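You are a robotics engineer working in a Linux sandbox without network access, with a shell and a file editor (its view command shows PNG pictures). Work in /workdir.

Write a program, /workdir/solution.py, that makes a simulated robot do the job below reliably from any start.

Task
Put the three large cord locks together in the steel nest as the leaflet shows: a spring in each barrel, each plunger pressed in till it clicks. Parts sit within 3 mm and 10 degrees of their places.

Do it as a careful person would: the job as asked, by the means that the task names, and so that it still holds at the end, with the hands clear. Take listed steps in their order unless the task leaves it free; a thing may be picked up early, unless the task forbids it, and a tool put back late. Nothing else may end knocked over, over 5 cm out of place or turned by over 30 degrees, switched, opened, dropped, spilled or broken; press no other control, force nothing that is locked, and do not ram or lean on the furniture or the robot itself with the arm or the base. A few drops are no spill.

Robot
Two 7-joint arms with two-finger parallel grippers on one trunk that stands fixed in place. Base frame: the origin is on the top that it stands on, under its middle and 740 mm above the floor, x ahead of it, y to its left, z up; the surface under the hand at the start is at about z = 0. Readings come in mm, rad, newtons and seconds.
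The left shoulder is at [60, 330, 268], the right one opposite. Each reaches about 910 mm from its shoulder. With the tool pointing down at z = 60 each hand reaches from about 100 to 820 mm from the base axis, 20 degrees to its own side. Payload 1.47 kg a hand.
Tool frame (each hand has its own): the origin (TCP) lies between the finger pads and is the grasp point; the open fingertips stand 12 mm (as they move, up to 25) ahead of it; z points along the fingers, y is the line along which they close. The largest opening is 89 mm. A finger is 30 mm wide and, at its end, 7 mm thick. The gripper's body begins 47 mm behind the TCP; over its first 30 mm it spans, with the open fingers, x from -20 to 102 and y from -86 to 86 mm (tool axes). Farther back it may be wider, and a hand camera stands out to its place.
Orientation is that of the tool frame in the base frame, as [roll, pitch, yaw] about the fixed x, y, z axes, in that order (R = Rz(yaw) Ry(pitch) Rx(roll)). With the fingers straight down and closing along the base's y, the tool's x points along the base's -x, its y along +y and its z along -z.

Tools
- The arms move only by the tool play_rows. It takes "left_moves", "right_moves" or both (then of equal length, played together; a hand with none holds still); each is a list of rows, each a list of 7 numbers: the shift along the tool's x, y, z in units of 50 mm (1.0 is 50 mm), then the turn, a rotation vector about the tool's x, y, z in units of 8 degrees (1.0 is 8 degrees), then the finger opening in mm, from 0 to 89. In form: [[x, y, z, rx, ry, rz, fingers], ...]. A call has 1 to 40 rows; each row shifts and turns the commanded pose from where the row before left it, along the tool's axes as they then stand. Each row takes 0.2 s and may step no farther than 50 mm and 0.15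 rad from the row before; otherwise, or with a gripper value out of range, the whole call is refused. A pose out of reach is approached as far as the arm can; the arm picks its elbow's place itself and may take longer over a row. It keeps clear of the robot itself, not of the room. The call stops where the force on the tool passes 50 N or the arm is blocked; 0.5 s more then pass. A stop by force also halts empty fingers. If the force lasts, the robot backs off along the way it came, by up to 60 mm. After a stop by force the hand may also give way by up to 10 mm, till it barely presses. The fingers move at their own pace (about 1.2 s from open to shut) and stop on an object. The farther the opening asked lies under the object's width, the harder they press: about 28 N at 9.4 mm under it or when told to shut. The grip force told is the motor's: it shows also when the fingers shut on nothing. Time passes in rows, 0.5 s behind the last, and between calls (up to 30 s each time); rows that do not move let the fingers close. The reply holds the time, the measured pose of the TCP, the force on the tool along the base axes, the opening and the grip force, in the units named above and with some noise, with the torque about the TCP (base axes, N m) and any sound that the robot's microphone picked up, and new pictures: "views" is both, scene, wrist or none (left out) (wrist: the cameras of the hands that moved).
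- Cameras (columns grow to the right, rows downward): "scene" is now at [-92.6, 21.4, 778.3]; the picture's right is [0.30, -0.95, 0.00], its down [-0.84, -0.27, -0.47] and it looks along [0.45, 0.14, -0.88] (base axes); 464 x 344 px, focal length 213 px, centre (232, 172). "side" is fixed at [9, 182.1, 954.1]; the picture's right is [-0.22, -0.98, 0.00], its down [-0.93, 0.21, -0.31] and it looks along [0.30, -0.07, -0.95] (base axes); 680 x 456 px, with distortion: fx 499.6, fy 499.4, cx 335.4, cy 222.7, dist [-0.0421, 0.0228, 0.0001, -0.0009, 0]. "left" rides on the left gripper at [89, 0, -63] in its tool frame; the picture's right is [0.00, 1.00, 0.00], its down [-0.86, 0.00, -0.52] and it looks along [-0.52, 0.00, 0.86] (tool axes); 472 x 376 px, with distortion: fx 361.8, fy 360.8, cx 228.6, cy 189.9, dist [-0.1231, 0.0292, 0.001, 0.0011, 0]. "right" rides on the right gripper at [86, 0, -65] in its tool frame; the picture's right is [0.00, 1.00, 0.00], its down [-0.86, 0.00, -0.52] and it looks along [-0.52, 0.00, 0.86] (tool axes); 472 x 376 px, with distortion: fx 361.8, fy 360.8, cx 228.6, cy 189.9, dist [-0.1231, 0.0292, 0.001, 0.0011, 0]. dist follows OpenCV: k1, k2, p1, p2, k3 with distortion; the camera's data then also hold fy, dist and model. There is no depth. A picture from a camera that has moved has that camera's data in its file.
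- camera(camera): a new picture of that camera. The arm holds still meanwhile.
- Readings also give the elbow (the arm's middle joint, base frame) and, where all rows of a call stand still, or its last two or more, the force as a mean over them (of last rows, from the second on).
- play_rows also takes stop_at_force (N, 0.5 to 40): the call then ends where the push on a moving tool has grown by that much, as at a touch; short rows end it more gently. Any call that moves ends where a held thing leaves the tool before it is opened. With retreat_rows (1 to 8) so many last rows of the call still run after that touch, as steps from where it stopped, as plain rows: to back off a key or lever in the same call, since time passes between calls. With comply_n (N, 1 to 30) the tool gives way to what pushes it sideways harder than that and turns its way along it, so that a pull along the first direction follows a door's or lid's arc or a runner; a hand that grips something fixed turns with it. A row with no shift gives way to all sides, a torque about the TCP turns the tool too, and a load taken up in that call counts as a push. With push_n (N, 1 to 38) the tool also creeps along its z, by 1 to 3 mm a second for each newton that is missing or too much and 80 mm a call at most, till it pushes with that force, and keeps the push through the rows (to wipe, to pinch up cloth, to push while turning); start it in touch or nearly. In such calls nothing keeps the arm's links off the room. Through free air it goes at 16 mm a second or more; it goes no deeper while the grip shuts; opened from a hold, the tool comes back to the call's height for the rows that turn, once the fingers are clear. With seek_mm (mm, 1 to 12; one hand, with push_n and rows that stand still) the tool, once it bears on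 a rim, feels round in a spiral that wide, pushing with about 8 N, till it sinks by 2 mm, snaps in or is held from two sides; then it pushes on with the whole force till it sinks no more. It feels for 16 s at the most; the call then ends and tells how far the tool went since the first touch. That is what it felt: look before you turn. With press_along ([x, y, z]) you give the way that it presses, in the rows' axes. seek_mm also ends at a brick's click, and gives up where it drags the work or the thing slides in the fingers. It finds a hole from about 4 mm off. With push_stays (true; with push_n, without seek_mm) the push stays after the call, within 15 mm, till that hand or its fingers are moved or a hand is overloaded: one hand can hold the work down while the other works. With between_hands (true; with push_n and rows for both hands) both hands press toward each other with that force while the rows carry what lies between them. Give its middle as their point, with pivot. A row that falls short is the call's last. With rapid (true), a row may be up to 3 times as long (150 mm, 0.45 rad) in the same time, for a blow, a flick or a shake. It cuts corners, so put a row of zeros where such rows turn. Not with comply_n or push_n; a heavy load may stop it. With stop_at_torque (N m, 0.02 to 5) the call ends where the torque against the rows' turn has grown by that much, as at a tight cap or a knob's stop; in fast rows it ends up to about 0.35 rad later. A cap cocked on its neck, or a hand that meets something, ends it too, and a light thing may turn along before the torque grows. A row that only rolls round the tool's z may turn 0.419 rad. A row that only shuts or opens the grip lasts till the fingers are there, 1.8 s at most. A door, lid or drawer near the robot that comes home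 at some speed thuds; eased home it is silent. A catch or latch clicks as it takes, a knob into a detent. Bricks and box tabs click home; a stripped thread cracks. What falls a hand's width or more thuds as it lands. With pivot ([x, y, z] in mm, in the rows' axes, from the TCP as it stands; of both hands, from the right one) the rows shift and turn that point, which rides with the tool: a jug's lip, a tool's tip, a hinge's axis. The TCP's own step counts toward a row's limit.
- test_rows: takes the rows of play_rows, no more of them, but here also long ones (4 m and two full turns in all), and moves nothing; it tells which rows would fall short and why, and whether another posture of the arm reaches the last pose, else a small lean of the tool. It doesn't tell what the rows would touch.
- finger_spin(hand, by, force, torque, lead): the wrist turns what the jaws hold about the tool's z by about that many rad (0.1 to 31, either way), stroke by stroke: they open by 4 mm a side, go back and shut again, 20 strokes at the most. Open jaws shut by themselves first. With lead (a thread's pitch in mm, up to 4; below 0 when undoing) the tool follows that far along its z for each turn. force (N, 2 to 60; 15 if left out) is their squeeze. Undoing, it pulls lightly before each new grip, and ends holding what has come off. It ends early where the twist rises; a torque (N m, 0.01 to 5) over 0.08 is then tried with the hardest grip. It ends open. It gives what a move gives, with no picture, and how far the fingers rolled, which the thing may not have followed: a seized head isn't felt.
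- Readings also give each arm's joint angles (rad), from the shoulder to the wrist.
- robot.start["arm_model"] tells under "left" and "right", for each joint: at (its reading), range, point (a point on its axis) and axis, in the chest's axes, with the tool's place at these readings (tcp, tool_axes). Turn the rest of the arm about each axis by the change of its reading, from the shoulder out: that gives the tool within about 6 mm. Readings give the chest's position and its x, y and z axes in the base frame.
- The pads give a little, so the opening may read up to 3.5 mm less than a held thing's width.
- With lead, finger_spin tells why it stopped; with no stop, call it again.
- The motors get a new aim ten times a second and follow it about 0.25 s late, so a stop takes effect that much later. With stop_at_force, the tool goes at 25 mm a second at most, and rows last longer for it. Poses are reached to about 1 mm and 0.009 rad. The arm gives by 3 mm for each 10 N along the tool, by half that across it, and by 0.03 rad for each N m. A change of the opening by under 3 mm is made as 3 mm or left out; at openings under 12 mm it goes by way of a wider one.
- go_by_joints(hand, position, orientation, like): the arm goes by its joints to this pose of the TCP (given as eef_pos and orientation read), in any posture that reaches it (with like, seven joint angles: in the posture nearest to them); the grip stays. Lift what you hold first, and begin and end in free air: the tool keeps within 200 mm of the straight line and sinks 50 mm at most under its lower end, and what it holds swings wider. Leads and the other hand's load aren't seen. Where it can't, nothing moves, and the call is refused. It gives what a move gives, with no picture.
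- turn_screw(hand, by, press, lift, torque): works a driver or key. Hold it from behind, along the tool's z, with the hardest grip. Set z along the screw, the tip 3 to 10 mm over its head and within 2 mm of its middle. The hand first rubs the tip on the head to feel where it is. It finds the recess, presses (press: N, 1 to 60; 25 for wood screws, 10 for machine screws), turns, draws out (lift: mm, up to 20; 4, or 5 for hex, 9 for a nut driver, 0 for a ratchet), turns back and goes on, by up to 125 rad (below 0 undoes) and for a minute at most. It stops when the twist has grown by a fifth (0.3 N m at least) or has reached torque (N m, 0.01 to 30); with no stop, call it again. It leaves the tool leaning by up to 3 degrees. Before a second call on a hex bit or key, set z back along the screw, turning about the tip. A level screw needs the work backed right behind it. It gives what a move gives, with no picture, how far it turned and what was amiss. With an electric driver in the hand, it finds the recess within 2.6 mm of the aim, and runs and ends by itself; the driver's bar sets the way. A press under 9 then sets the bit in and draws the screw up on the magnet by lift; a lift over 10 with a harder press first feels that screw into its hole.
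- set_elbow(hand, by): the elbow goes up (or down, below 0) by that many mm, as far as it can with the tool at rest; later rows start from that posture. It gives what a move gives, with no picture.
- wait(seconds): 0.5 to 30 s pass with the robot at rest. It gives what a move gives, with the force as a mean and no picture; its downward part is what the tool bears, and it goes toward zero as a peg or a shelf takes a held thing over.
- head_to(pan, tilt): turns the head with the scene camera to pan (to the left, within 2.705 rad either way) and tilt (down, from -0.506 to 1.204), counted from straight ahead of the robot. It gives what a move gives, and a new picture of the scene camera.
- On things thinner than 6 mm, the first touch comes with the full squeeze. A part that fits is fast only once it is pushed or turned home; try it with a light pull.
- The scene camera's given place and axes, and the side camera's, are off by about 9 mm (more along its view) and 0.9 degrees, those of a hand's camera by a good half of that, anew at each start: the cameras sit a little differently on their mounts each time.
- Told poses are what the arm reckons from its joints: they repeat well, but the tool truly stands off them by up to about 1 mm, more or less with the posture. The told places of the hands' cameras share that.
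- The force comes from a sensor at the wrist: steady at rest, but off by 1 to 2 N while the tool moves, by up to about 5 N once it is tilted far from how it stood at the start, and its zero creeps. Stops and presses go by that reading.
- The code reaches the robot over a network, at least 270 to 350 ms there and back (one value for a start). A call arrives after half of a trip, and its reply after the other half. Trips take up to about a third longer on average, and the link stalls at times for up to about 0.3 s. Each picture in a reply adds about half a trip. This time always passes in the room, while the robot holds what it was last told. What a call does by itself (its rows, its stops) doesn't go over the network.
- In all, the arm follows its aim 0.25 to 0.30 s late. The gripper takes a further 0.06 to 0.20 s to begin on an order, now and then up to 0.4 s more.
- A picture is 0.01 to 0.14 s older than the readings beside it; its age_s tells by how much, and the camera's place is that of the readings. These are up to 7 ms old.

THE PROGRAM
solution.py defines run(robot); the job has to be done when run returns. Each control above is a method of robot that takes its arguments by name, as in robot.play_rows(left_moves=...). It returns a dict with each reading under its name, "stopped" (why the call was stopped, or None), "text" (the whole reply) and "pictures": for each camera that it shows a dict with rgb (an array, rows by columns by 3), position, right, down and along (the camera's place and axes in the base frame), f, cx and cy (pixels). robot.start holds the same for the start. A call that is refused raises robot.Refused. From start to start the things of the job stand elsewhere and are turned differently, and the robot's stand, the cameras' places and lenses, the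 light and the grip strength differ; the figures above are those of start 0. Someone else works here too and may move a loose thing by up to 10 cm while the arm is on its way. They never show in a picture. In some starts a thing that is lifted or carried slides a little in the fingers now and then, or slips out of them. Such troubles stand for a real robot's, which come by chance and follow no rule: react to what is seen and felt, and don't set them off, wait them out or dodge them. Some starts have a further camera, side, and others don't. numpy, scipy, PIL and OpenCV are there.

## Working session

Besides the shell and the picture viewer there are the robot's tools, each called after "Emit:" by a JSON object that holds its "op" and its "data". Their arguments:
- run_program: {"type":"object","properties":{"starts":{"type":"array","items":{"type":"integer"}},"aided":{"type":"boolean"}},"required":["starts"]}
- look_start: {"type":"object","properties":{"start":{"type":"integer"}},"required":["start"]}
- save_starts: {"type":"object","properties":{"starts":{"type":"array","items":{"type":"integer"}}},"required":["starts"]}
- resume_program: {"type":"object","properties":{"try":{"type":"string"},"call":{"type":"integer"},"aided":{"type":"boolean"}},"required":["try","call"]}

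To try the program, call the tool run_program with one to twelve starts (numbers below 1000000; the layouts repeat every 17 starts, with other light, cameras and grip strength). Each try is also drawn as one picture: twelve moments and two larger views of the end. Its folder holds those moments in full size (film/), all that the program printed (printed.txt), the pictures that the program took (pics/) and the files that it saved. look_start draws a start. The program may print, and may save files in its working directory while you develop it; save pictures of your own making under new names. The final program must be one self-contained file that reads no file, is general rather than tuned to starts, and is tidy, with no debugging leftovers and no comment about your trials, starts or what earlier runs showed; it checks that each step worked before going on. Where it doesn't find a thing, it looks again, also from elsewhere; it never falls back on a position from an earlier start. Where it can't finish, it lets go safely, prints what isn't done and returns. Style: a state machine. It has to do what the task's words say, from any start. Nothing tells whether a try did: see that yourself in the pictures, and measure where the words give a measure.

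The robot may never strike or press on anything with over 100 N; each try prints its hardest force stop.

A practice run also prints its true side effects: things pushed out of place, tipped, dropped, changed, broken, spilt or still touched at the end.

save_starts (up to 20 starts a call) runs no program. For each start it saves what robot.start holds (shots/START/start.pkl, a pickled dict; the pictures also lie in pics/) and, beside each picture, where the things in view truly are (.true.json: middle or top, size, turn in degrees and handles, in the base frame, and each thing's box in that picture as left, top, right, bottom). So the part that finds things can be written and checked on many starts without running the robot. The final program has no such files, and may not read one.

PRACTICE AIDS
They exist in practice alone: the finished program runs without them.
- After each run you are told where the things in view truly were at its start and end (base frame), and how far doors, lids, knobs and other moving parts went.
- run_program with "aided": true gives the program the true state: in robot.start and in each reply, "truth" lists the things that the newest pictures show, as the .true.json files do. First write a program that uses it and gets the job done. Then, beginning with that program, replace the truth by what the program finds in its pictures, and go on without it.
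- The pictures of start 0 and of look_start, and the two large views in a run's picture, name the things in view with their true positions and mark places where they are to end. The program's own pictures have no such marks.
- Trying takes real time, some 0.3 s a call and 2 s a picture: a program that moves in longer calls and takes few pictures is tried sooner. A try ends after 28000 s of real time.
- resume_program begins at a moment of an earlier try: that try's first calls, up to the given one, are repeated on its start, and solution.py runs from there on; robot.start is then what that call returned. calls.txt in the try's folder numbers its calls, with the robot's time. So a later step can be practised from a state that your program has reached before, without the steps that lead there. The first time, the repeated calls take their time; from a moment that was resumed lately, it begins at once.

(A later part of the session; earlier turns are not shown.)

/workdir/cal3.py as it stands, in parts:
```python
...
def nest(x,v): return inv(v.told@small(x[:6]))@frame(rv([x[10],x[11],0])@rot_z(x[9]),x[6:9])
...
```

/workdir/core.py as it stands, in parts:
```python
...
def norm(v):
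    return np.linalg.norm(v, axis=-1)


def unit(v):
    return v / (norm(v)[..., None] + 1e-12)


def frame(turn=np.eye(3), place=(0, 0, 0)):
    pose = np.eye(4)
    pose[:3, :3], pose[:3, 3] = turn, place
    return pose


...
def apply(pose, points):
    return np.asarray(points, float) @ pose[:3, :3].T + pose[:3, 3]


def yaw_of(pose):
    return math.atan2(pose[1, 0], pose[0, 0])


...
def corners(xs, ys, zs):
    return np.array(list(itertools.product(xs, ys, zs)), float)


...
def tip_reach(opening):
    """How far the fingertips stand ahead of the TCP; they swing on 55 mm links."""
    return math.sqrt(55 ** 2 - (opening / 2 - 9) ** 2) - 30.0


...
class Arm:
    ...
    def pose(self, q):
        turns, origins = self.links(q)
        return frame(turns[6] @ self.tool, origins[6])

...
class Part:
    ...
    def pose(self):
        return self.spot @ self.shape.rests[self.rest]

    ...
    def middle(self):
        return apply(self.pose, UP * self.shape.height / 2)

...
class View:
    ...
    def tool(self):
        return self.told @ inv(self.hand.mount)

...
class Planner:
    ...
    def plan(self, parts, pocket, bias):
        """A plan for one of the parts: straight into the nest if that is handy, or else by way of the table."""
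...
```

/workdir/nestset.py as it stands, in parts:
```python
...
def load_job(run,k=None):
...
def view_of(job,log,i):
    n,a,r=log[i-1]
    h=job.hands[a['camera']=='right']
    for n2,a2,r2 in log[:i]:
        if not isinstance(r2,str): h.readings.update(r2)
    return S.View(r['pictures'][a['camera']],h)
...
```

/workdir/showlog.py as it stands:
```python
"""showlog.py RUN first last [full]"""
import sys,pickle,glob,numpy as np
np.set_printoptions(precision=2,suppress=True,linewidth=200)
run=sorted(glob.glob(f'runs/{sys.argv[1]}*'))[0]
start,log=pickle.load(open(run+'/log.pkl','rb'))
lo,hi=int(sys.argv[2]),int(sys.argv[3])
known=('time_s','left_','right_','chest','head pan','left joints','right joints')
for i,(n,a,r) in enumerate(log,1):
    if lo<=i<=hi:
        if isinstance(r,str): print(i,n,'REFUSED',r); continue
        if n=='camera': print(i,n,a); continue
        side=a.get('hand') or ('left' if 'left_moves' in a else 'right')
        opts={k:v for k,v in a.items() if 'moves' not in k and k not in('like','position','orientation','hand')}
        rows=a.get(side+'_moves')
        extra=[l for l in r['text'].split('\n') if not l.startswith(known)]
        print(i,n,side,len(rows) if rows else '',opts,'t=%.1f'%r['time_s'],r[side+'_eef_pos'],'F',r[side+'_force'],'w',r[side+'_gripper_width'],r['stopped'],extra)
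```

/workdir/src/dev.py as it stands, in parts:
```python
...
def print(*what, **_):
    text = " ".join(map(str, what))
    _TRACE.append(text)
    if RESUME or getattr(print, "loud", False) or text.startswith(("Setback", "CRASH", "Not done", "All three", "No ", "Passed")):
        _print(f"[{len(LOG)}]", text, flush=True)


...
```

View /workdir/v/m.png

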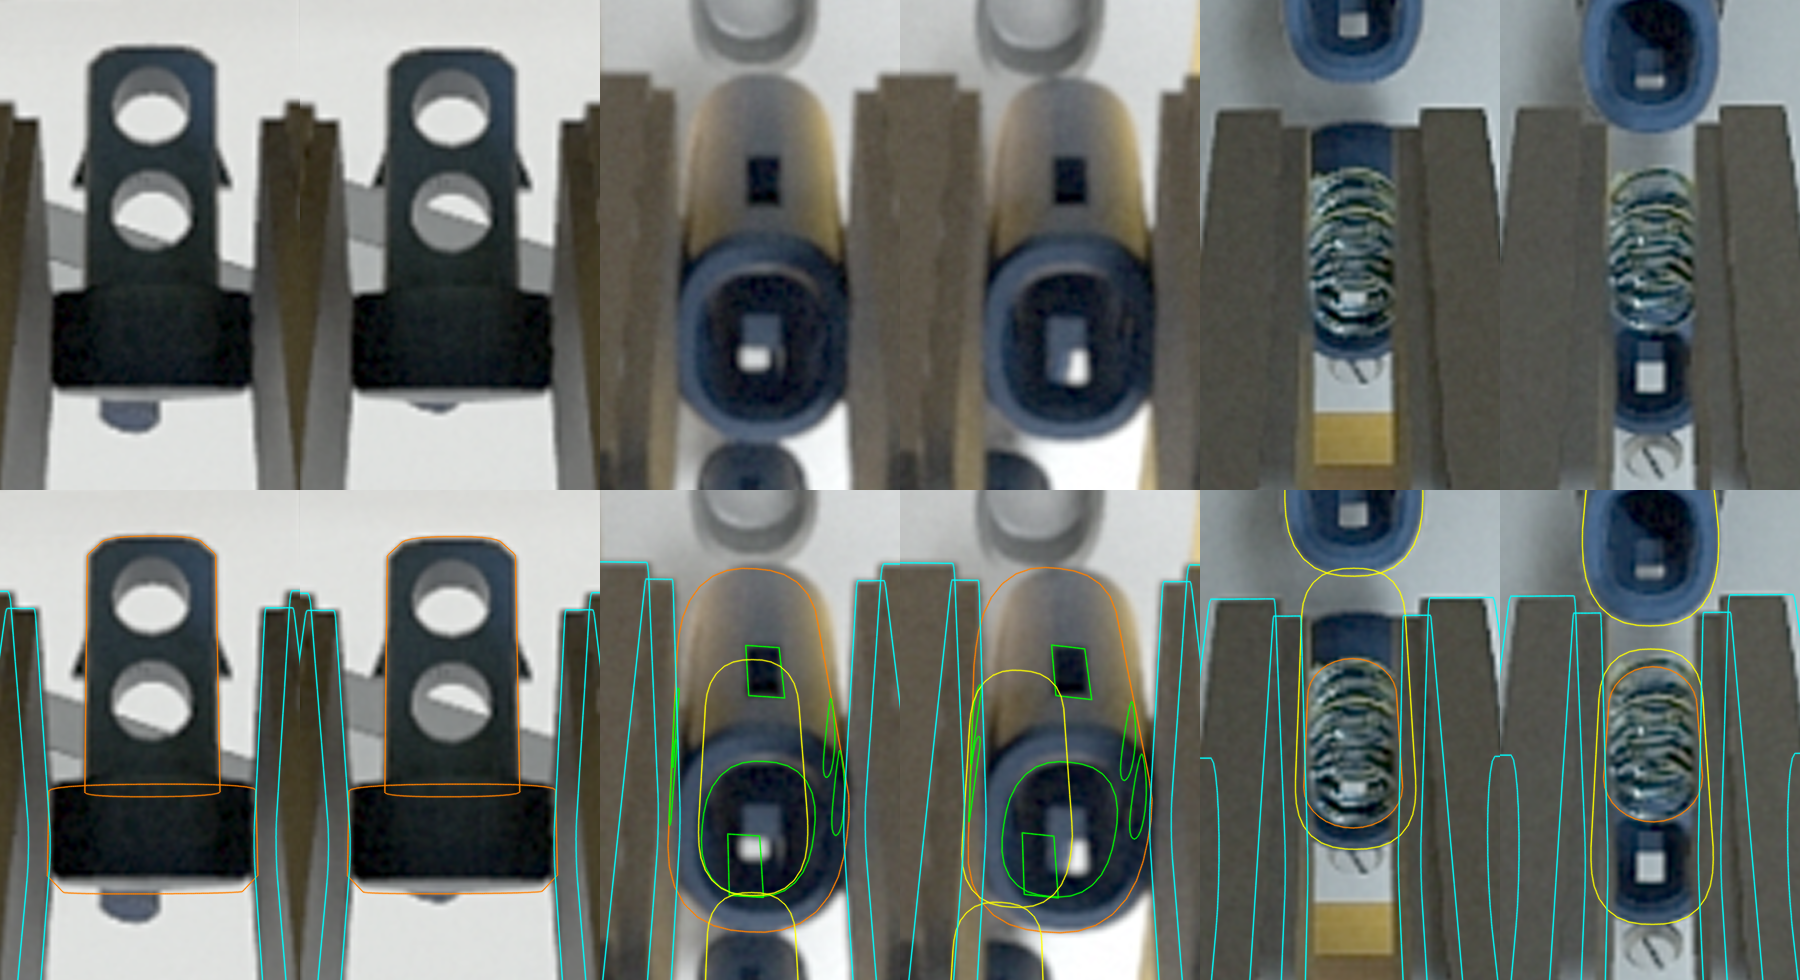

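```bash
cd /workdir && cat > t38.py <<'E'
from nestset import *
import glob
for run in sorted(glob.glob('runs/033_start*')):
    start,log=pickle.load(open(f'{run}/log.pkl','rb'))
    snaps=pickle.load(open(run+'/snaps.pkl','rb'))
    ks=sorted(snaps)
    for k,k2 in zip(ks,ks[1:]):
        if snaps[k][0]!='insert': continue
        job=load_job(run,k); hand=job.plan.hand
        v=view_of(job,log,k); pose=v.tool@hand.load.in_tool; sh=hand.load.shape
        mid=S.apply(pose,S.UP*sh.height/2)
        tr=[t for t in log[k-1][2].get('truth') or [] if sh.name in t['name'] and S.norm(np.array(t['centre'])-mid)<15]
        ne=[t for t in log[k-1][2].get('truth') or [] if 'nest' in t['name']]
        R=job.bench.nest[:3,:3]
        tilt=np.degrees(np.arccos(-v.tool[2,2]))
        print(run[9:],k,hand.side[0],sh.name,'tilt',round(tilt),'calls',k2-k,'err',tr and (mid-tr[0]['centre'])@R, tr and tr[0]['tilt'], round(np.degrees(np.arccos(abs(pose[2,2])))), 'nest',ne and (S.apply(job.bench.nest,[0,0,10])-ne[0]['centre'])@R, '<<<<' if k2-k>6 else '')
E
python3 t38.py | awk '{print}' | cut -c1-150 | grep -v "barrel.*calls 5\|spring.*calls 5"
```

```text
start0 45 r barrel tilt 0 calls 8 err [-0.1  -0.64 -0.33] 1 1 nest [] <<<<
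start0 132 r plunger tilt 29 calls 5 err [ 0.22 -1.11  0.04] 0 0 nest [] 
start0 209 r plunger tilt 37 calls 16 err [ 0.38 -2.33 -0.17] 1 1 nest [] <<<<
start0 228 r plunger tilt 38 calls 16 err [ 0.27 -1.83 -0.4 ] 2 0 nest [] <<<<
start0 265 r plunger tilt 36 calls 5 err [ 0.24 -1.56 -0.71] 0 0 nest [] 
start0 319 r plunger tilt 29 calls 5 err [-0.5  -0.19 -0.51] 0 1 nest [] 
start1 100 l barrel tilt 0 calls 8 err [-1.54 -1.26  0.37] 0 0 nest [] <<<<
start1 119 l barrel tilt 0 calls 8 err [-0.84 -0.75  0.44] 0 1 nest [] <<<<
start10 30 l barrel tilt 0 calls 8 err [-0.4  -0.63 -0.48] 1 0 nest [] <<<<
start11 62 r barrel tilt 15 calls 16 err [-0.45 -0.21 -0.66] 1 1 nest [] <<<<
start11 81 r barrel tilt 15 calls 16 err [-0.84  0.6  -0.94] 1 1 nest [] <<<<
start11 118 r barrel tilt 0 calls 8 err [-0.8  -0.98 -0.39] 0 0 nest [] <<<<
start11 234 r plunger tilt 29 calls 5 err [-0.57 -0.5  -0.35] 0 0 nest [] 
start11 266 l plunger tilt 29 calls 5 err [ 0.58  2.05 -0.46] 1 1 nest [] 
start11 295 l plunger tilt 37 calls 5 err [ 0.72  2.08 -1.01] 0 0 nest [] 
start13 45 l barrel tilt 0 calls 8 err [0.39 0.7  0.05] 1 1 nest [] <<<<
start13 114 l spring tilt 0 calls 16 err [0.59 0.07 1.32] 0 8 nest [] <<<<
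start13 171 l plunger tilt 37 calls 5 err [-0.31  1.48 -0.91] 1 1 nest [] 
start13 199 l plunger tilt 44 calls 5 err [-0.29  1.54 -0.67] 0 1 nest [] 
start13 229 r plunger tilt 37 calls 5 err [-0.31 -0.61 -0.77] 0 0 nest [] 
start14 109 l barrel tilt 0 calls 8 err [-1.22 -0.39  0.14] 0 1 nest [] <<<<
start14 127 l barrel tilt 0 calls 11 err [-0.75  0.2  -0.35] 0 1 nest [] <<<<
start15 81 r barrel tilt 35 calls 8 err [0.24 0.3  0.41] 1 1 nest [] <<<<
start15 161 r plunger tilt 29 calls 5 err [-0.56  0.92  0.22] 0 0 nest [] 
start15 189 r plunger tilt 44 calls 5 err [ 0.04  1.05 -0.41] 0 0 nest [] 
start15 236 r plunger tilt 29 calls 5 err [0.02 1.41 0.24] 1 0 nest [] 
start3 29 l barrel tilt 0 calls 8 err [-0.8  -0.05 -0.17] 0 0 nest [] <<<<
start3 62 l barrel tilt 0 calls 8 err [-1.05  0.5  -0.38] 0 0 nest [] <<<<
start3 135 r plunger tilt 44 calls 5 err [-0.1   0.53 -1.05] 0 0 nest [] 
start3 162 r plunger tilt 37 calls 5 err [-1.22  1.26 -0.34] 0 1 nest [] 
start3 209 r plunger tilt 29 calls 5 err [-0.61  0.9   0.1 ] 0 0 nest [] 
start6 45 l barrel tilt 0 calls 19 err [ 0.07 -0.02 -0.19] 0 0 nest [] <<<<
start6 75 r barrel tilt 0 calls 8 err [ 0.28  0.01 -0.38] 1 1 nest [] <<<<
start6 147 r plunger tilt 37 calls 5 err [0.83 1.25 0.13] 0 1 nest [] 
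start6 176 r plunger tilt 44 calls 5 err [ 0.84  0.82 -0.66] 0 1 nest [] 
start6 222 r plunger tilt 29 calls 5 err [0.87 0.88 0.25] 0 0 nest [] 
start7 29 r barrel tilt 0 calls 8 err [ 0.8   0.75 -0.05] 0 0 nest [] <<<<
start7 47 r barrel tilt 0 calls 8 err [ 0.57  0.04 -0.26] 0 0 nest [] <<<<
start7 135 r plunger tilt 28 calls 5 err [-0.31  0.91  0.2 ] 0 1 nest [] 
start7 165 r plunger tilt 44 calls 5 err [-0.18  0.82 -0.77] 0 1 nest [] 
start8 60 l barrel tilt 0 calls 8 err [-1.22 -0.6  -0.11] 0 1 nest [] <<<<
start8 132 l plunger tilt 37 calls 5 err [0.66 0.6  0.94] 0 0 nest [] 
start8 160 r plunger tilt 37 calls 5 err [-0.21  0.93  0.03] 1 1 nest [] 
start8 207 r plunger tilt 29 calls 5 err [-0.18  1.09  0.96] 1 1 nest [] 
start9 49 r barrel tilt 0 calls 8 err [ 0.13 -0.26 -0.06] 0 1 nest [] <<<<
start9 70 l barrel tilt 0 calls 11 err [-0.2   0.95  0.04] 0 1 nest [] <<<<
start9 155 l plunger tilt 43 calls 5 err [ 0.19  3.14 -0.13] 2 0 nest [] 
start9 185 l plunger tilt 29 calls 5 err [0.33 1.37 0.5 ] 0 0 nest [] 
start9 214 l plunger tilt 44 calls 5 err [-0.44  1.79  0.2 ] 1 1 nest [] 
```

```bash
cd /workdir && cat > t39.py <<'E'
from nestset import *
import glob
rows=[]
for run in sorted(glob.glob('runs/033_start*')):
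    start,log=pickle.load(open(f'{run}/log.pkl','rb'))
    snaps=pickle.load(open(run+'/snaps.pkl','rb'))
    ks=sorted(snaps)
    for k0,k1,k in zip(ks,ks[1:],ks[2:]):
        if snaps[k][0]!='insert' or snaps[k0][0]!='take': continue
        job=load_job(run,k); hand=job.plan.hand; sh=hand.load.shape
        if not job.plan.part.lying: continue
        before=load_job(run,k1).plan.hand.load.in_tool
        v=view_of(job,log,k); pose=v.tool@hand.load.in_tool
        mid=S.apply(pose,S.UP*sh.height/2); mid0=S.apply(v.tool@before,S.UP*sh.height/2)
        tr=[t for t in log[k-1][2].get('truth') or [] if sh.name in t['name'] and S.norm(np.array(t['centre'])-mid)<15]
        if not tr: continue
        e1=S.unit((mid-v.pose[:3,3])*[1,1,0]); R=np.c_[e1,np.cross(S.UP,e1),S.UP]
        tilt=np.degrees(np.arccos(-v.tool[2,2]))
        part=job.plan.part
        t0=[t for n,a,r in log[:k0] if not isinstance(r,str) for t in r.get('truth') or [] if sh.name in t['name'] and S.norm(np.array(t['centre'])-part.middle)<8][-1]
        lift=(v.tool*0)
        gr=[r for n,a,r in log[k0:k1]][-2]
        hp=S.frame(S.Rotation.from_euler('xyz',gr[hand.side+'_orientation']).as_matrix(),gr[hand.side+'_eef_pos'])
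        lift=S.apply(hp@before,S.UP*sh.height/2)[2]-part.middle[2]
        low=S.apply(hp,S.corners((-15,15),[0],[S.tip_reach(hand.load.width)]))[:,2].min()
        print(run[9:],k,hand.side[0],sh.name,part.rest,'tilt',round(tilt),'after',(mid-tr[0]['centre'])@R,'before',(mid0-tr[0]['centre'])@R,'lift',round(lift,1),'low',round(low,1),'nest z',round(job.bench.nest[2,3],1),'cam side',round(e1@job.bench.nest[:3,1]), 'truth z',t0['centre'][2],round(part.middle[2],1))
        if sh is S.PLUNGER: rows.append(np.r_[(mid-tr[0]['centre'])@R,(mid0-tr[0]['centre'])@R,lift,low])
rows=np.array(rows); print(rows.mean(0),rows.std(0)); print(np.corrcoef(rows[:,[0,3,6,7]].T))
E
python3 t39.py
```

```text
start0 132 r plunger flat tilt 29 after [-1.11 -0.23  0.04] before [-1.15 -0.27  0.15] lift 0.5 low 0.7 nest z -0.1 cam side 1 truth z 6.0 6.0
start0 209 r plunger flat tilt 37 after [-2.33 -0.41 -0.17] before [-2.   -0.45  1.29] lift 0.9 low 0.8 nest z -0.1 cam side 1 truth z 6.0 6.0
start0 265 r plunger flat tilt 36 after [-1.56 -0.25 -0.71] before [-1.69 -0.3  -0.79] lift 0.7 low 0.7 nest z -0.0 cam side 1 truth z 6.0 6.0
start11 213 r spring flat tilt 27 after [ 0.23  0.33 -0.4 ] before [-0.04  0.24 -1.26] lift 1.2 low 1.7 nest z 0.5 cam side 1 truth z 4.0 3.9
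start11 234 r plunger flat tilt 29 after [-0.49  0.57 -0.35] before [-0.81  0.58 -0.31] lift 1.2 low 1.2 nest z 0.5 cam side 1 truth z 6.0 6.0
start11 266 l plunger flat tilt 29 after [-2.04  0.6  -0.46] before [-2.09  0.57 -0.49] lift -0.0 low -0.5 nest z -0.5 cam side -1 truth z 6.0 6.0
start11 295 l plunger flat tilt 37 after [-2.08  0.73 -1.01] before [-2.1   0.78 -1.56] lift 1.0 low 0.9 nest z -0.7 cam side -1 truth z 6.0 6.0
start13 82 l barrel edge tilt 35 after [-1.34 -0.3  -0.03] before [-1.49 -0.33 -0.6 ] lift 1.1 low 1.3 nest z -0.6 cam side 0 truth z 10.0 9.9
start13 171 l plunger flat tilt 37 after [-1.48 -0.31 -0.91] before [-1.66 -0.33 -1.05] lift 1.2 low 1.2 nest z -0.5 cam side -1 truth z 6.0 6.0
start13 199 l plunger flat tilt 44 after [-1.54 -0.28 -0.67] before [-1.7  -0.22 -1.15] lift 1.3 low 1.3 nest z -0.5 cam side -1 truth z 6.0 6.0
start13 229 r plunger flat tilt 37 after [-0.62  0.28 -0.77] before [-0.85  0.22 -1.2 ] lift 0.2 low 0.3 nest z -0.1 cam side 1 truth z 6.0 6.0
start15 81 r barrel edge tilt 35 after [0.24 0.3  0.41] before [-0.36  0.29  0.08] lift 0.8 low 1.3 nest z 0.0 cam side 0 truth z 10.0 9.9
start15 189 r plunger flat tilt 44 after [-1.05  0.04 -0.41] before [-1.37  0.1   0.61] lift 1.3 low 1.2 nest z 0.0 cam side -1 truth z 6.0 6.0
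start15 236 r plunger flat tilt 29 after [-1.41  0.02  0.24] before [-1.69 -0.04 -0.22] lift 1.1 low 0.9 nest z 0.1 cam side -1 truth z 6.0 6.0
start3 135 r plunger flat tilt 44 after [-0.53 -0.09 -1.05] before [-0.86 -0.09 -0.91] lift 1.1 low 1.1 nest z -0.1 cam side -1 truth z 6.0 6.0
start3 162 r plunger flat tilt 37 after [-1.27 -1.22 -0.34] before [-1.52 -1.13 -0.57] lift 1.1 low 0.9 nest z -0.2 cam side -1 truth z 6.0 6.0
start6 147 r plunger flat tilt 37 after [-1.27  0.8   0.13] before [-1.32  0.83 -0.66] lift 1.0 low 0.9 nest z 0.2 cam side -1 truth z 6.0 6.0
start6 176 r plunger flat tilt 44 after [-0.84  0.82 -0.66] before [-1.12  0.8  -0.37] lift 1.2 low 1.0 nest z 0.0 cam side -1 truth z 6.0 6.0
start6 222 r plunger flat tilt 29 after [-0.9   0.85  0.25] before [-1.02  0.8   0.25] lift 1.0 low 0.9 nest z -0.5 cam side -1 truth z 6.0 6.0
start7 135 r plunger flat tilt 28 after [-0.9  -0.34  0.2 ] before [-1.04 -0.29 -0.22] lift 0.9 low 1.1 nest z 0.2 cam side -1 truth z 6.0 6.0
start7 165 r plunger flat tilt 44 after [-0.81 -0.21 -0.77] before [-1.25 -0.2  -0.63] lift 1.4 low 1.0 nest z 0.0 cam side -1 truth z 6.0 6.0
start8 132 l plunger flat tilt 37 after [-0.61  0.65  0.94] before [-0.74  0.63  1.06] lift 1.3 low 1.1 nest z 0.5 cam side -1 truth z 6.0 6.0
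start8 160 r plunger flat tilt 37 after [-0.94 -0.19  0.03] before [-1.12 -0.27  0.33] lift 1.2 low 1.1 nest z 0.6 cam side -1 truth z 6.0 6.0
start8 207 r plunger flat tilt 29 after [-1.09 -0.17  0.96] before [-1.25 -0.23  1.12] lift 1.4 low 1.3 nest z 1.2 cam side -1 truth z 6.0 6.0
start9 155 l plunger flat tilt 43 after [-3.14  0.19 -0.13] before [-3.32  0.19  1.64] lift 1.5 low 1.3 nest z 0.6 cam side -1 truth z 6.0 6.0
start9 185 l plunger flat tilt 29 after [-1.37  0.32  0.5 ] before [-1.5   0.23  0.19] lift 1.7 low 1.8 nest z 0.4 cam side -1 truth z 6.0 6.0
start9 214 l plunger flat tilt 44 after [-1.79 -0.45  0.2 ] before [-2.1  -0.42  0.2 ] lift 1.8 low 1.5 nest z 0.4 cam side -1 truth z 6.0 6.0
[-1.3   0.07 -0.21 -1.47  0.06 -0.14  1.11  0.98] [0.62 0.51 0.56 0.56 0.5  0.83 0.41 0.43]
[[ 1.    0.97 -0.05  0.06]
 [ 0.97  1.   -0.15 -0.01]
 [-0.05 -0.15  1.    0.92]
 [ 0.06 -0.01  0.92  1.  ]]
```

```bash
cd /workdir && cat > t40.py <<'E'
from nestset import *
import glob
rows={}
for run in sorted(glob.glob('runs/033_start*')):
    start,log=pickle.load(open(f'{run}/log.pkl','rb'))
    snaps=pickle.load(open(run+'/snaps.pkl','rb'))
    ks=sorted(snaps)
    for k0,k1,k in zip(ks,ks[1:],ks[2:]):
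        if snaps[k][0]!='insert' or snaps[k0][0]!='take': continue
        job=load_job(run,k); hand=job.plan.hand; sh=hand.load.shape
        before=load_job(run,k1).plan.hand.load.in_tool
        v=view_of(job,log,k); pose=v.tool@hand.load.in_tool; p0=v.tool@before
        mid=S.apply(pose,S.UP*sh.height/2); mid0=S.apply(p0,S.UP*sh.height/2)
        tr=[t for t in log[k-1][2].get('truth') or [] if sh.name in t['name'] and S.norm(np.array(t['centre'])-mid)<15]
        if not tr: continue
        t=tr[0]
        dy=lambda p:(np.degrees(S.yaw_of(p))-t['yaw']+90)%180-90
        ti=lambda p:np.degrees(np.arccos(abs(p[2,2])))
        e1=S.unit((mid-v.pose[:3,3])*[1,1,0]); R=np.c_[e1,np.cross(S.UP,e1),S.UP]
        r=np.r_[dy(p0),dy(pose),ti(p0),ti(pose),t['tilt'],(mid0-t['centre'])@R,(mid-t['centre'])@R]
        rows.setdefault((sh.name,job.plan.part.lying),[]).append(r)
        if (sh is not S.SPRING and max(abs(r[0]),abs(r[1]))>2) or max(r[2:5])>2.5 or S.norm(mid-mid0)>1.2: print(run[9:],k,sh.name,job.plan.part.rest,round(hand.load.width,1),r)
for k,v in rows.items(): print(k,len(v),'\n',np.mean(v,0),'\n',np.std(v,0))
E
python3 t40.py
```

```text
start0 95 spring upright 7.8 [69.06 69.12  0.13  8.39  0.    0.31 -1.35 -0.4   0.84 -1.33 -2.44]
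start0 209 plunger flat 17.8 [-0.02  0.35  0.08  1.29  1.   -2.   -0.45  1.29 -2.33 -0.41 -0.17]
start1 137 spring upright 7.8 [-31.28 -29.72   0.08   7.96   0.     1.46   0.6   -1.64   1.75   0.77  -1.18]
start10 48 barrel upright 19.7 [-0.95 -0.55  0.17  0.83  1.    0.9  -0.67 -2.39  0.85 -0.75 -0.75]
start11 62 barrel upright 14.6 [-0.17 -4.88  0.32  1.43  1.   -0.65  1.13 -1.32  0.45  0.2  -0.66]
start11 213 spring flat 7.8 [  0.11   0.53   0.28   0.66 179.    -0.04   0.24  -1.26   0.23   0.33  -0.4 ]
start13 114 spring upright 7.8 [40.91 40.72  0.19  8.02  0.   -0.26 -0.08  0.06 -0.59 -0.07  1.32]
start13 150 spring upright 7.8 [-69.1  -68.78   0.07   8.45   0.    -0.85  -0.41  -0.4   -0.31  -0.41  -0.47]
start13 171 plunger flat 17.8 [ 1.63  2.36  0.18  0.77  1.   -1.66 -0.33 -1.05 -1.48 -0.31 -0.91]
start3 116 spring upright 7.8 [-27.92 -27.42   0.23   8.92   0.     0.48  -0.53  -0.17   1.    -0.51  -0.29]
start6 127 spring upright 7.8 [80.62 82.14  0.07  8.95  0.    1.22 -0.04 -0.01  2.24 -0.24 -1.03]
start7 97 spring upright 7.8 [-50.78 -51.01   0.11   0.14   0.     1.31   0.4   -0.82   1.03   0.41  -7.19]
start7 114 spring upright 7.8 [33.29 31.17  0.17 17.52  0.    0.56  0.59 -0.07  2.79  0.84 -4.43]
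start8 95 spring upright 7.8 [53.02 53.02  0.07  8.98  0.    0.84  0.1   0.04  1.66  0.12 -1.83]
start9 91 spring upright 7.8 [54.76 54.96  0.29  8.36  0.    0.19 -0.35 -0.14 -0.05 -0.34  1.02]
start9 118 spring upright 7.8 [-10.46  -9.39   0.25  17.43   0.     0.23  -0.33  -0.64   1.45  -0.3   -2.61]
start9 155 plunger flat 17.8 [-0.25 -0.41  0.19  0.29  2.   -3.32  0.19  1.64 -3.14  0.19 -0.13]
('barrel', False) 34 
 [-0.19 -0.24  0.18  0.5   0.24  0.3   0.12 -0.23  0.49  0.09 -0.18] 
 [0.47 0.91 0.09 0.34 0.42 0.53 0.65 0.51 0.46 0.6  0.37]
('spring', False) 30 
 [11.58 11.65  0.18  3.56  0.03  0.5  -0.09 -0.33  0.73 -0.07 -0.8 ] 
 [47.34 47.34  0.1   5.2   0.18  0.61  0.52  0.37  0.78  0.54  1.6 ]
('plunger', True) 24 
 [ 0.09  0.13  0.21  0.57  0.38 -1.47  0.06 -0.14 -1.3   0.07 -0.21] 
 [0.66 0.88 0.11 0.26 0.56 0.56 0.5  0.83 0.62 0.51 0.56]
('spring', True) 1 
 [  0.11   0.53   0.28   0.66 179.    -0.04   0.24  -1.26   0.23   0.33  -0.4 ] 
 [0. 0. 0. 0. 0. 0. 0. 0. 0. 0. 0.]
('barrel', True) 2 
 [-0.55 -1.21  0.11  1.05  1.   -0.92 -0.02 -0.26 -0.55 -0.    0.19] 
 [0.37 0.14 0.01 0.33 0.   0.57 0.31 0.34 0.79 0.3  0.22]
```

```bash
cd /workdir && for r in 0 1 6 9 14 7; do echo "-- $r"; grep -A9 "== insert" runs/033_start$r/trace.txt | grep -A8 -B1 "^insert True" | grep -v "^bore\|^seat\|== approach\|== take\|^grip\|== carry\|^load\|^nest\|^--" | head -22 | cut -c1-100; done
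```

```text
-- 0
== insert call 45 t=92
insert True [-0.64  0.3  10.62] [-0.5  0.   0.1]
   leaned [-0.44  0.4   7.02] [-0.1 -0.2  0.2]
insert True [-0.1  -0.12  0.52] [-0.1  0.1  0.8]
== check_seat call 53 t=106
== insert call 63 t=122
insert True [-0.38  0.29  0.55] [0.  0.1 0.1]
== check_seat call 68 t=134
== insert call 209 t=392
insert True [-0.28  0.77 14.09] [-0.3  0.   0.4]
   leaned [-0.48  0.37 13.79] [0.5 1.  4.9]
insert True [-0.28  0.57 14.09] [-0.1  0.3  1. ]
   leaned [-0.48  0.37 13.79] [0.1 0.9 4.4]
insert True [-0.62  0.32 14.09] [-0.1 -0.1  1.2]
   leaned [-0.72  1.12 13.69] [1.2 1.  5.1]
insert True [-0.7   0.12 14.19] [0.  0.1 0.9]
   leaned [-1.    1.12 13.79] [0.8 0.6 5.2]
insert True [-0.62  0.18 14.29] [0.  0.5 1.8]
== insert call 228 t=417
insert True [-0.4   0.9  14.03] [-0.4  0.   0.4]
   leaned [-0.7   0.5  13.63] [0.5 0.7 4.7]
insert True [-0.8   0.92 13.93] [-0.3  0.1  1.2]
-- 1
== insert call 85 t=141
insert True [-0.21  0.54 -0.5 ] [ 0.2 -0.2  0.8]
== check_seat call 90 t=152
== insert call 100 t=168
insert True [-0.11  0.28  9.58] [0.4 0.2 0.1]
   leaned [-0.21 -0.12  6.78] [-0.4  0.1  0.2]
insert True [-0.05  0.34 -0.42] [ 0.3 -0.1  0.6]
== check_seat call 108 t=182
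== insert call 119 t=200
insert True [-0.39  0.26 10.12] [0.2 0.2 0.3]
   leaned [-0.49  0.26  9.82] [-3.9  -1.12  4.4 ]
insert False [ 0.51  0.3  -0.58] [0.2 0.5 2.7]
== check_seat call 127 t=215
-- 6
== insert call 30 t=60
insert True [0.8  0.17 1.03] [0.2 0.  0.5]
== check_seat call 35 t=72
== insert call 45 t=86
insert True [ 0.62 -0.22  1.63] [0.6 0.1 0.6]
   leaned [ 0.76 -0.22  1.63] [-0.85  0.99  5.1 ]
insert True [ 0.74 -0.12  1.53] [ 0.7 -0.2  0.7]
   leaned [ 0.81 -0.19  1.53] [-0.71  1.13  5.2 ]
insert True [ 1.03 -0.43  1.53] [ 0.8 -1.3  0.6]
   leaned [ 0.95 -0.36  1.53] [ 0.92 -0.07  4.3 ]
insert True [ 0.66 -0.4   1.53] [ 0.1 -0.1  0.5]
   leaned [ 1.15 -0.47  1.53] [-1.48  0.5   5.5 ]
insert True [ 1.25 -0.6   1.53] [ 0.8 -1.3  0.6]
== insert call 75 t=133
insert True [ 0.2   0.07 11.66] [-0.5  0.4  0.4]
   leaned [0.06 0.07 8.76] [-0.64 -0.92  0.4 ]
insert True [0.1  0.08 1.16] [0.1 0.2 0.4]
== check_seat call 83 t=148
== insert call 93 t=168
-- 9
== insert call 33 t=64
insert True [-0.44 -0.19 -0.07] [-0.3  0.1  0.8]
== check_seat call 38 t=74
== insert call 49 t=89
insert True [-0.31 -0.48  3.5 ] [-0.2  1.2  0. ]
   leaned [-0.3  -0.38  0.7 ] [-2.1 -0.2  0. ]
insert True [ 0.34 -0.11  0.1 ] [-0.1  0.5  0.4]
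== check_seat call 57 t=103
== insert call 70 t=127
insert True [-0.13  0.13 11.16] [-0.2  0.2  0.3]
   leaned [-0.13  0.13 10.26] [-3.5 -2.3  6.4]
insert True [ 0.47  0.35 10.16] [0. 0. 0.]
   leaned [0.27 0.25 6.86] [0.1 0.2 0.1]
insert True [ 0.63  0.57 -0.24] [-0.3 -0.1  0.6]
== check_seat call 81 t=143
== insert call 91 t=160
insert True [-0.02 -0.03  1.07] [ 0.1 -0.1  0.5]
== check_spring call 96 t=168
Setback in take: the fingers did not close on the spring (upright) at (424, 3)
== recover call 105 t=185
== look_round call 106 t=187
-- 14
== insert call 87 t=146
insert True [ 0.12  0.03 -0.49] [-0.3  0.1  0.1]
== check_seat call 92 t=156
Setback in approach: the spring (upright) at (421, -193) does not show clearly
== recover call 99 t=169
== look_round call 100 t=171
== insert call 109 t=186
insert True [ 0.01  0.21 10.42] [-0.5  0.3  0. ]
   leaned [-0.07  0.28 10.32] [-2.4  0.   3. ]
insert True [-0.02  0.07 -0.08] [0.  0.5 0.9]
== check_seat call 117 t=200
== insert call 127 t=215
insert True [-0.54  0.38 10.18] [-0.4  0.   0. ]
   leaned [-0.62  0.16  6.68] [-0.85 -0.56 -0.2 ]
insert True [-0.28  0.25  6.18] [-0.8  0.3 -0.3]
   leaned [-0.2   0.46  2.28] [-1.7 -0.7  0. ]
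insert True [ 0.69  0.81 -0.32] [-0.3 -0.3  0.3]
== check_seat call 138 t=232
== insert call 148 t=251
insert False [ 0.35 -0.02 -0.37] [ 0.1 -0.2  0.3]
== check_spring call 153 t=260
-- 7
== insert call 29 t=59
insert True [ 0.34 -0.06  9.58] [0.4 0.1 0.3]
   leaned [ 0.74 -0.46  7.08] [-0.1  1.  -0.2]
insert True [ 0.38 -0.66 -0.52] [ 0.9 -0.5  0.4]
== check_seat call 37 t=75
== insert call 47 t=92
insert True [-0.02  0.2  10.29] [0.2 0.  0.5]
   leaned [0.18 0.2  9.89] [ 2.9 -1.5  4.4]
insert False [ 0.08  0.6  -0.71] [ 0.2 -0.1  2.6]
== check_seat call 55 t=107
== insert call 65 t=125
insert True [ 0.39  0.18 -0.07] [0.3 0.5 1.1]
== check_seat call 70 t=137
```

```bash
cd /workdir && python3 showlog.py 033_start11 161 165 | cut -c1-420; python3 - <<'E'
import pickle,glob
for run in sorted(glob.glob('runs/0[0-2]*_start*')):
    try: start,log=pickle.load(open(f'{run}/log.pkl','rb'))
    except Exception: continue
    for k,e in enumerate(log):
        if len(e)!=3: continue
        n,a,r=e
        if isinstance(r,dict) and r.get('stopped') and 'left the tool' in r['stopped']:
            side='left' if 'left hand' in r['stopped'] else 'right'
            print(run,k+1,n,r[side+'_eef_pos'],r.get('heard'))
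E
```

```text
161 play_rows right 4 {} t=285.4 [296.1, 364.8, 85.6] F [-0.4, -0.3, 0.1] w 8.0 None []
162 go_by_joints right  {} t=287.2 [345.6, 288.3, 105.8] F [3.1, -1.1, 1.3] w 0.0 stopped (right hand): the held thing left the tool; the commanded pose is now the measured one ['stopped (right hand): the held thing left the tool; the commanded pose is now the measured one']
163 play_rows right 2 {} t=288.5 [339.3, 290.7, 118.4] F [0.1, -0.3, 0.2] w 0.0 None []
164 play_rows right 2 {} t=289.8 [339.2, 291.5, 133.8] F [0.1, -0.4, -0.2] w 0.0 None []
165 go_by_joints right  {} t=292.2 [326.6, 253.5, 231.2] F [-0.4, -0.4, 0.1] w 0.0 None []
runs/010_start0 45 go_by_joints [420.9, 173.2, 110.7] None
runs/010_start2 204 play_rows [317.1, -221.3, 59.3] None
runs/011_start0 45 go_by_joints [420.9, 173.2, 110.7] None
runs/012_start0 45 go_by_joints [420.9, 173.2, 110.7] None
runs/013_start0 45 go_by_joints [420.9, 173.2, 110.7] None
runs/014_start12 218 go_by_joints [383.0, 196.0, 149.6] None
runs/018_start14 44 play_rows [400.6, -188.3, 53.4] None
runs/019_start14 32 play_rows [399.3, -189.0, 45.1] None
runs/019_start14 53 play_rows [400.6, -188.0, 46.0] None
runs/019_start14 65 play_rows [404.1, -184.8, 70.5] None
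runs/023_start14 117 play_rows [296.3, -136.7, 38.8] None
```

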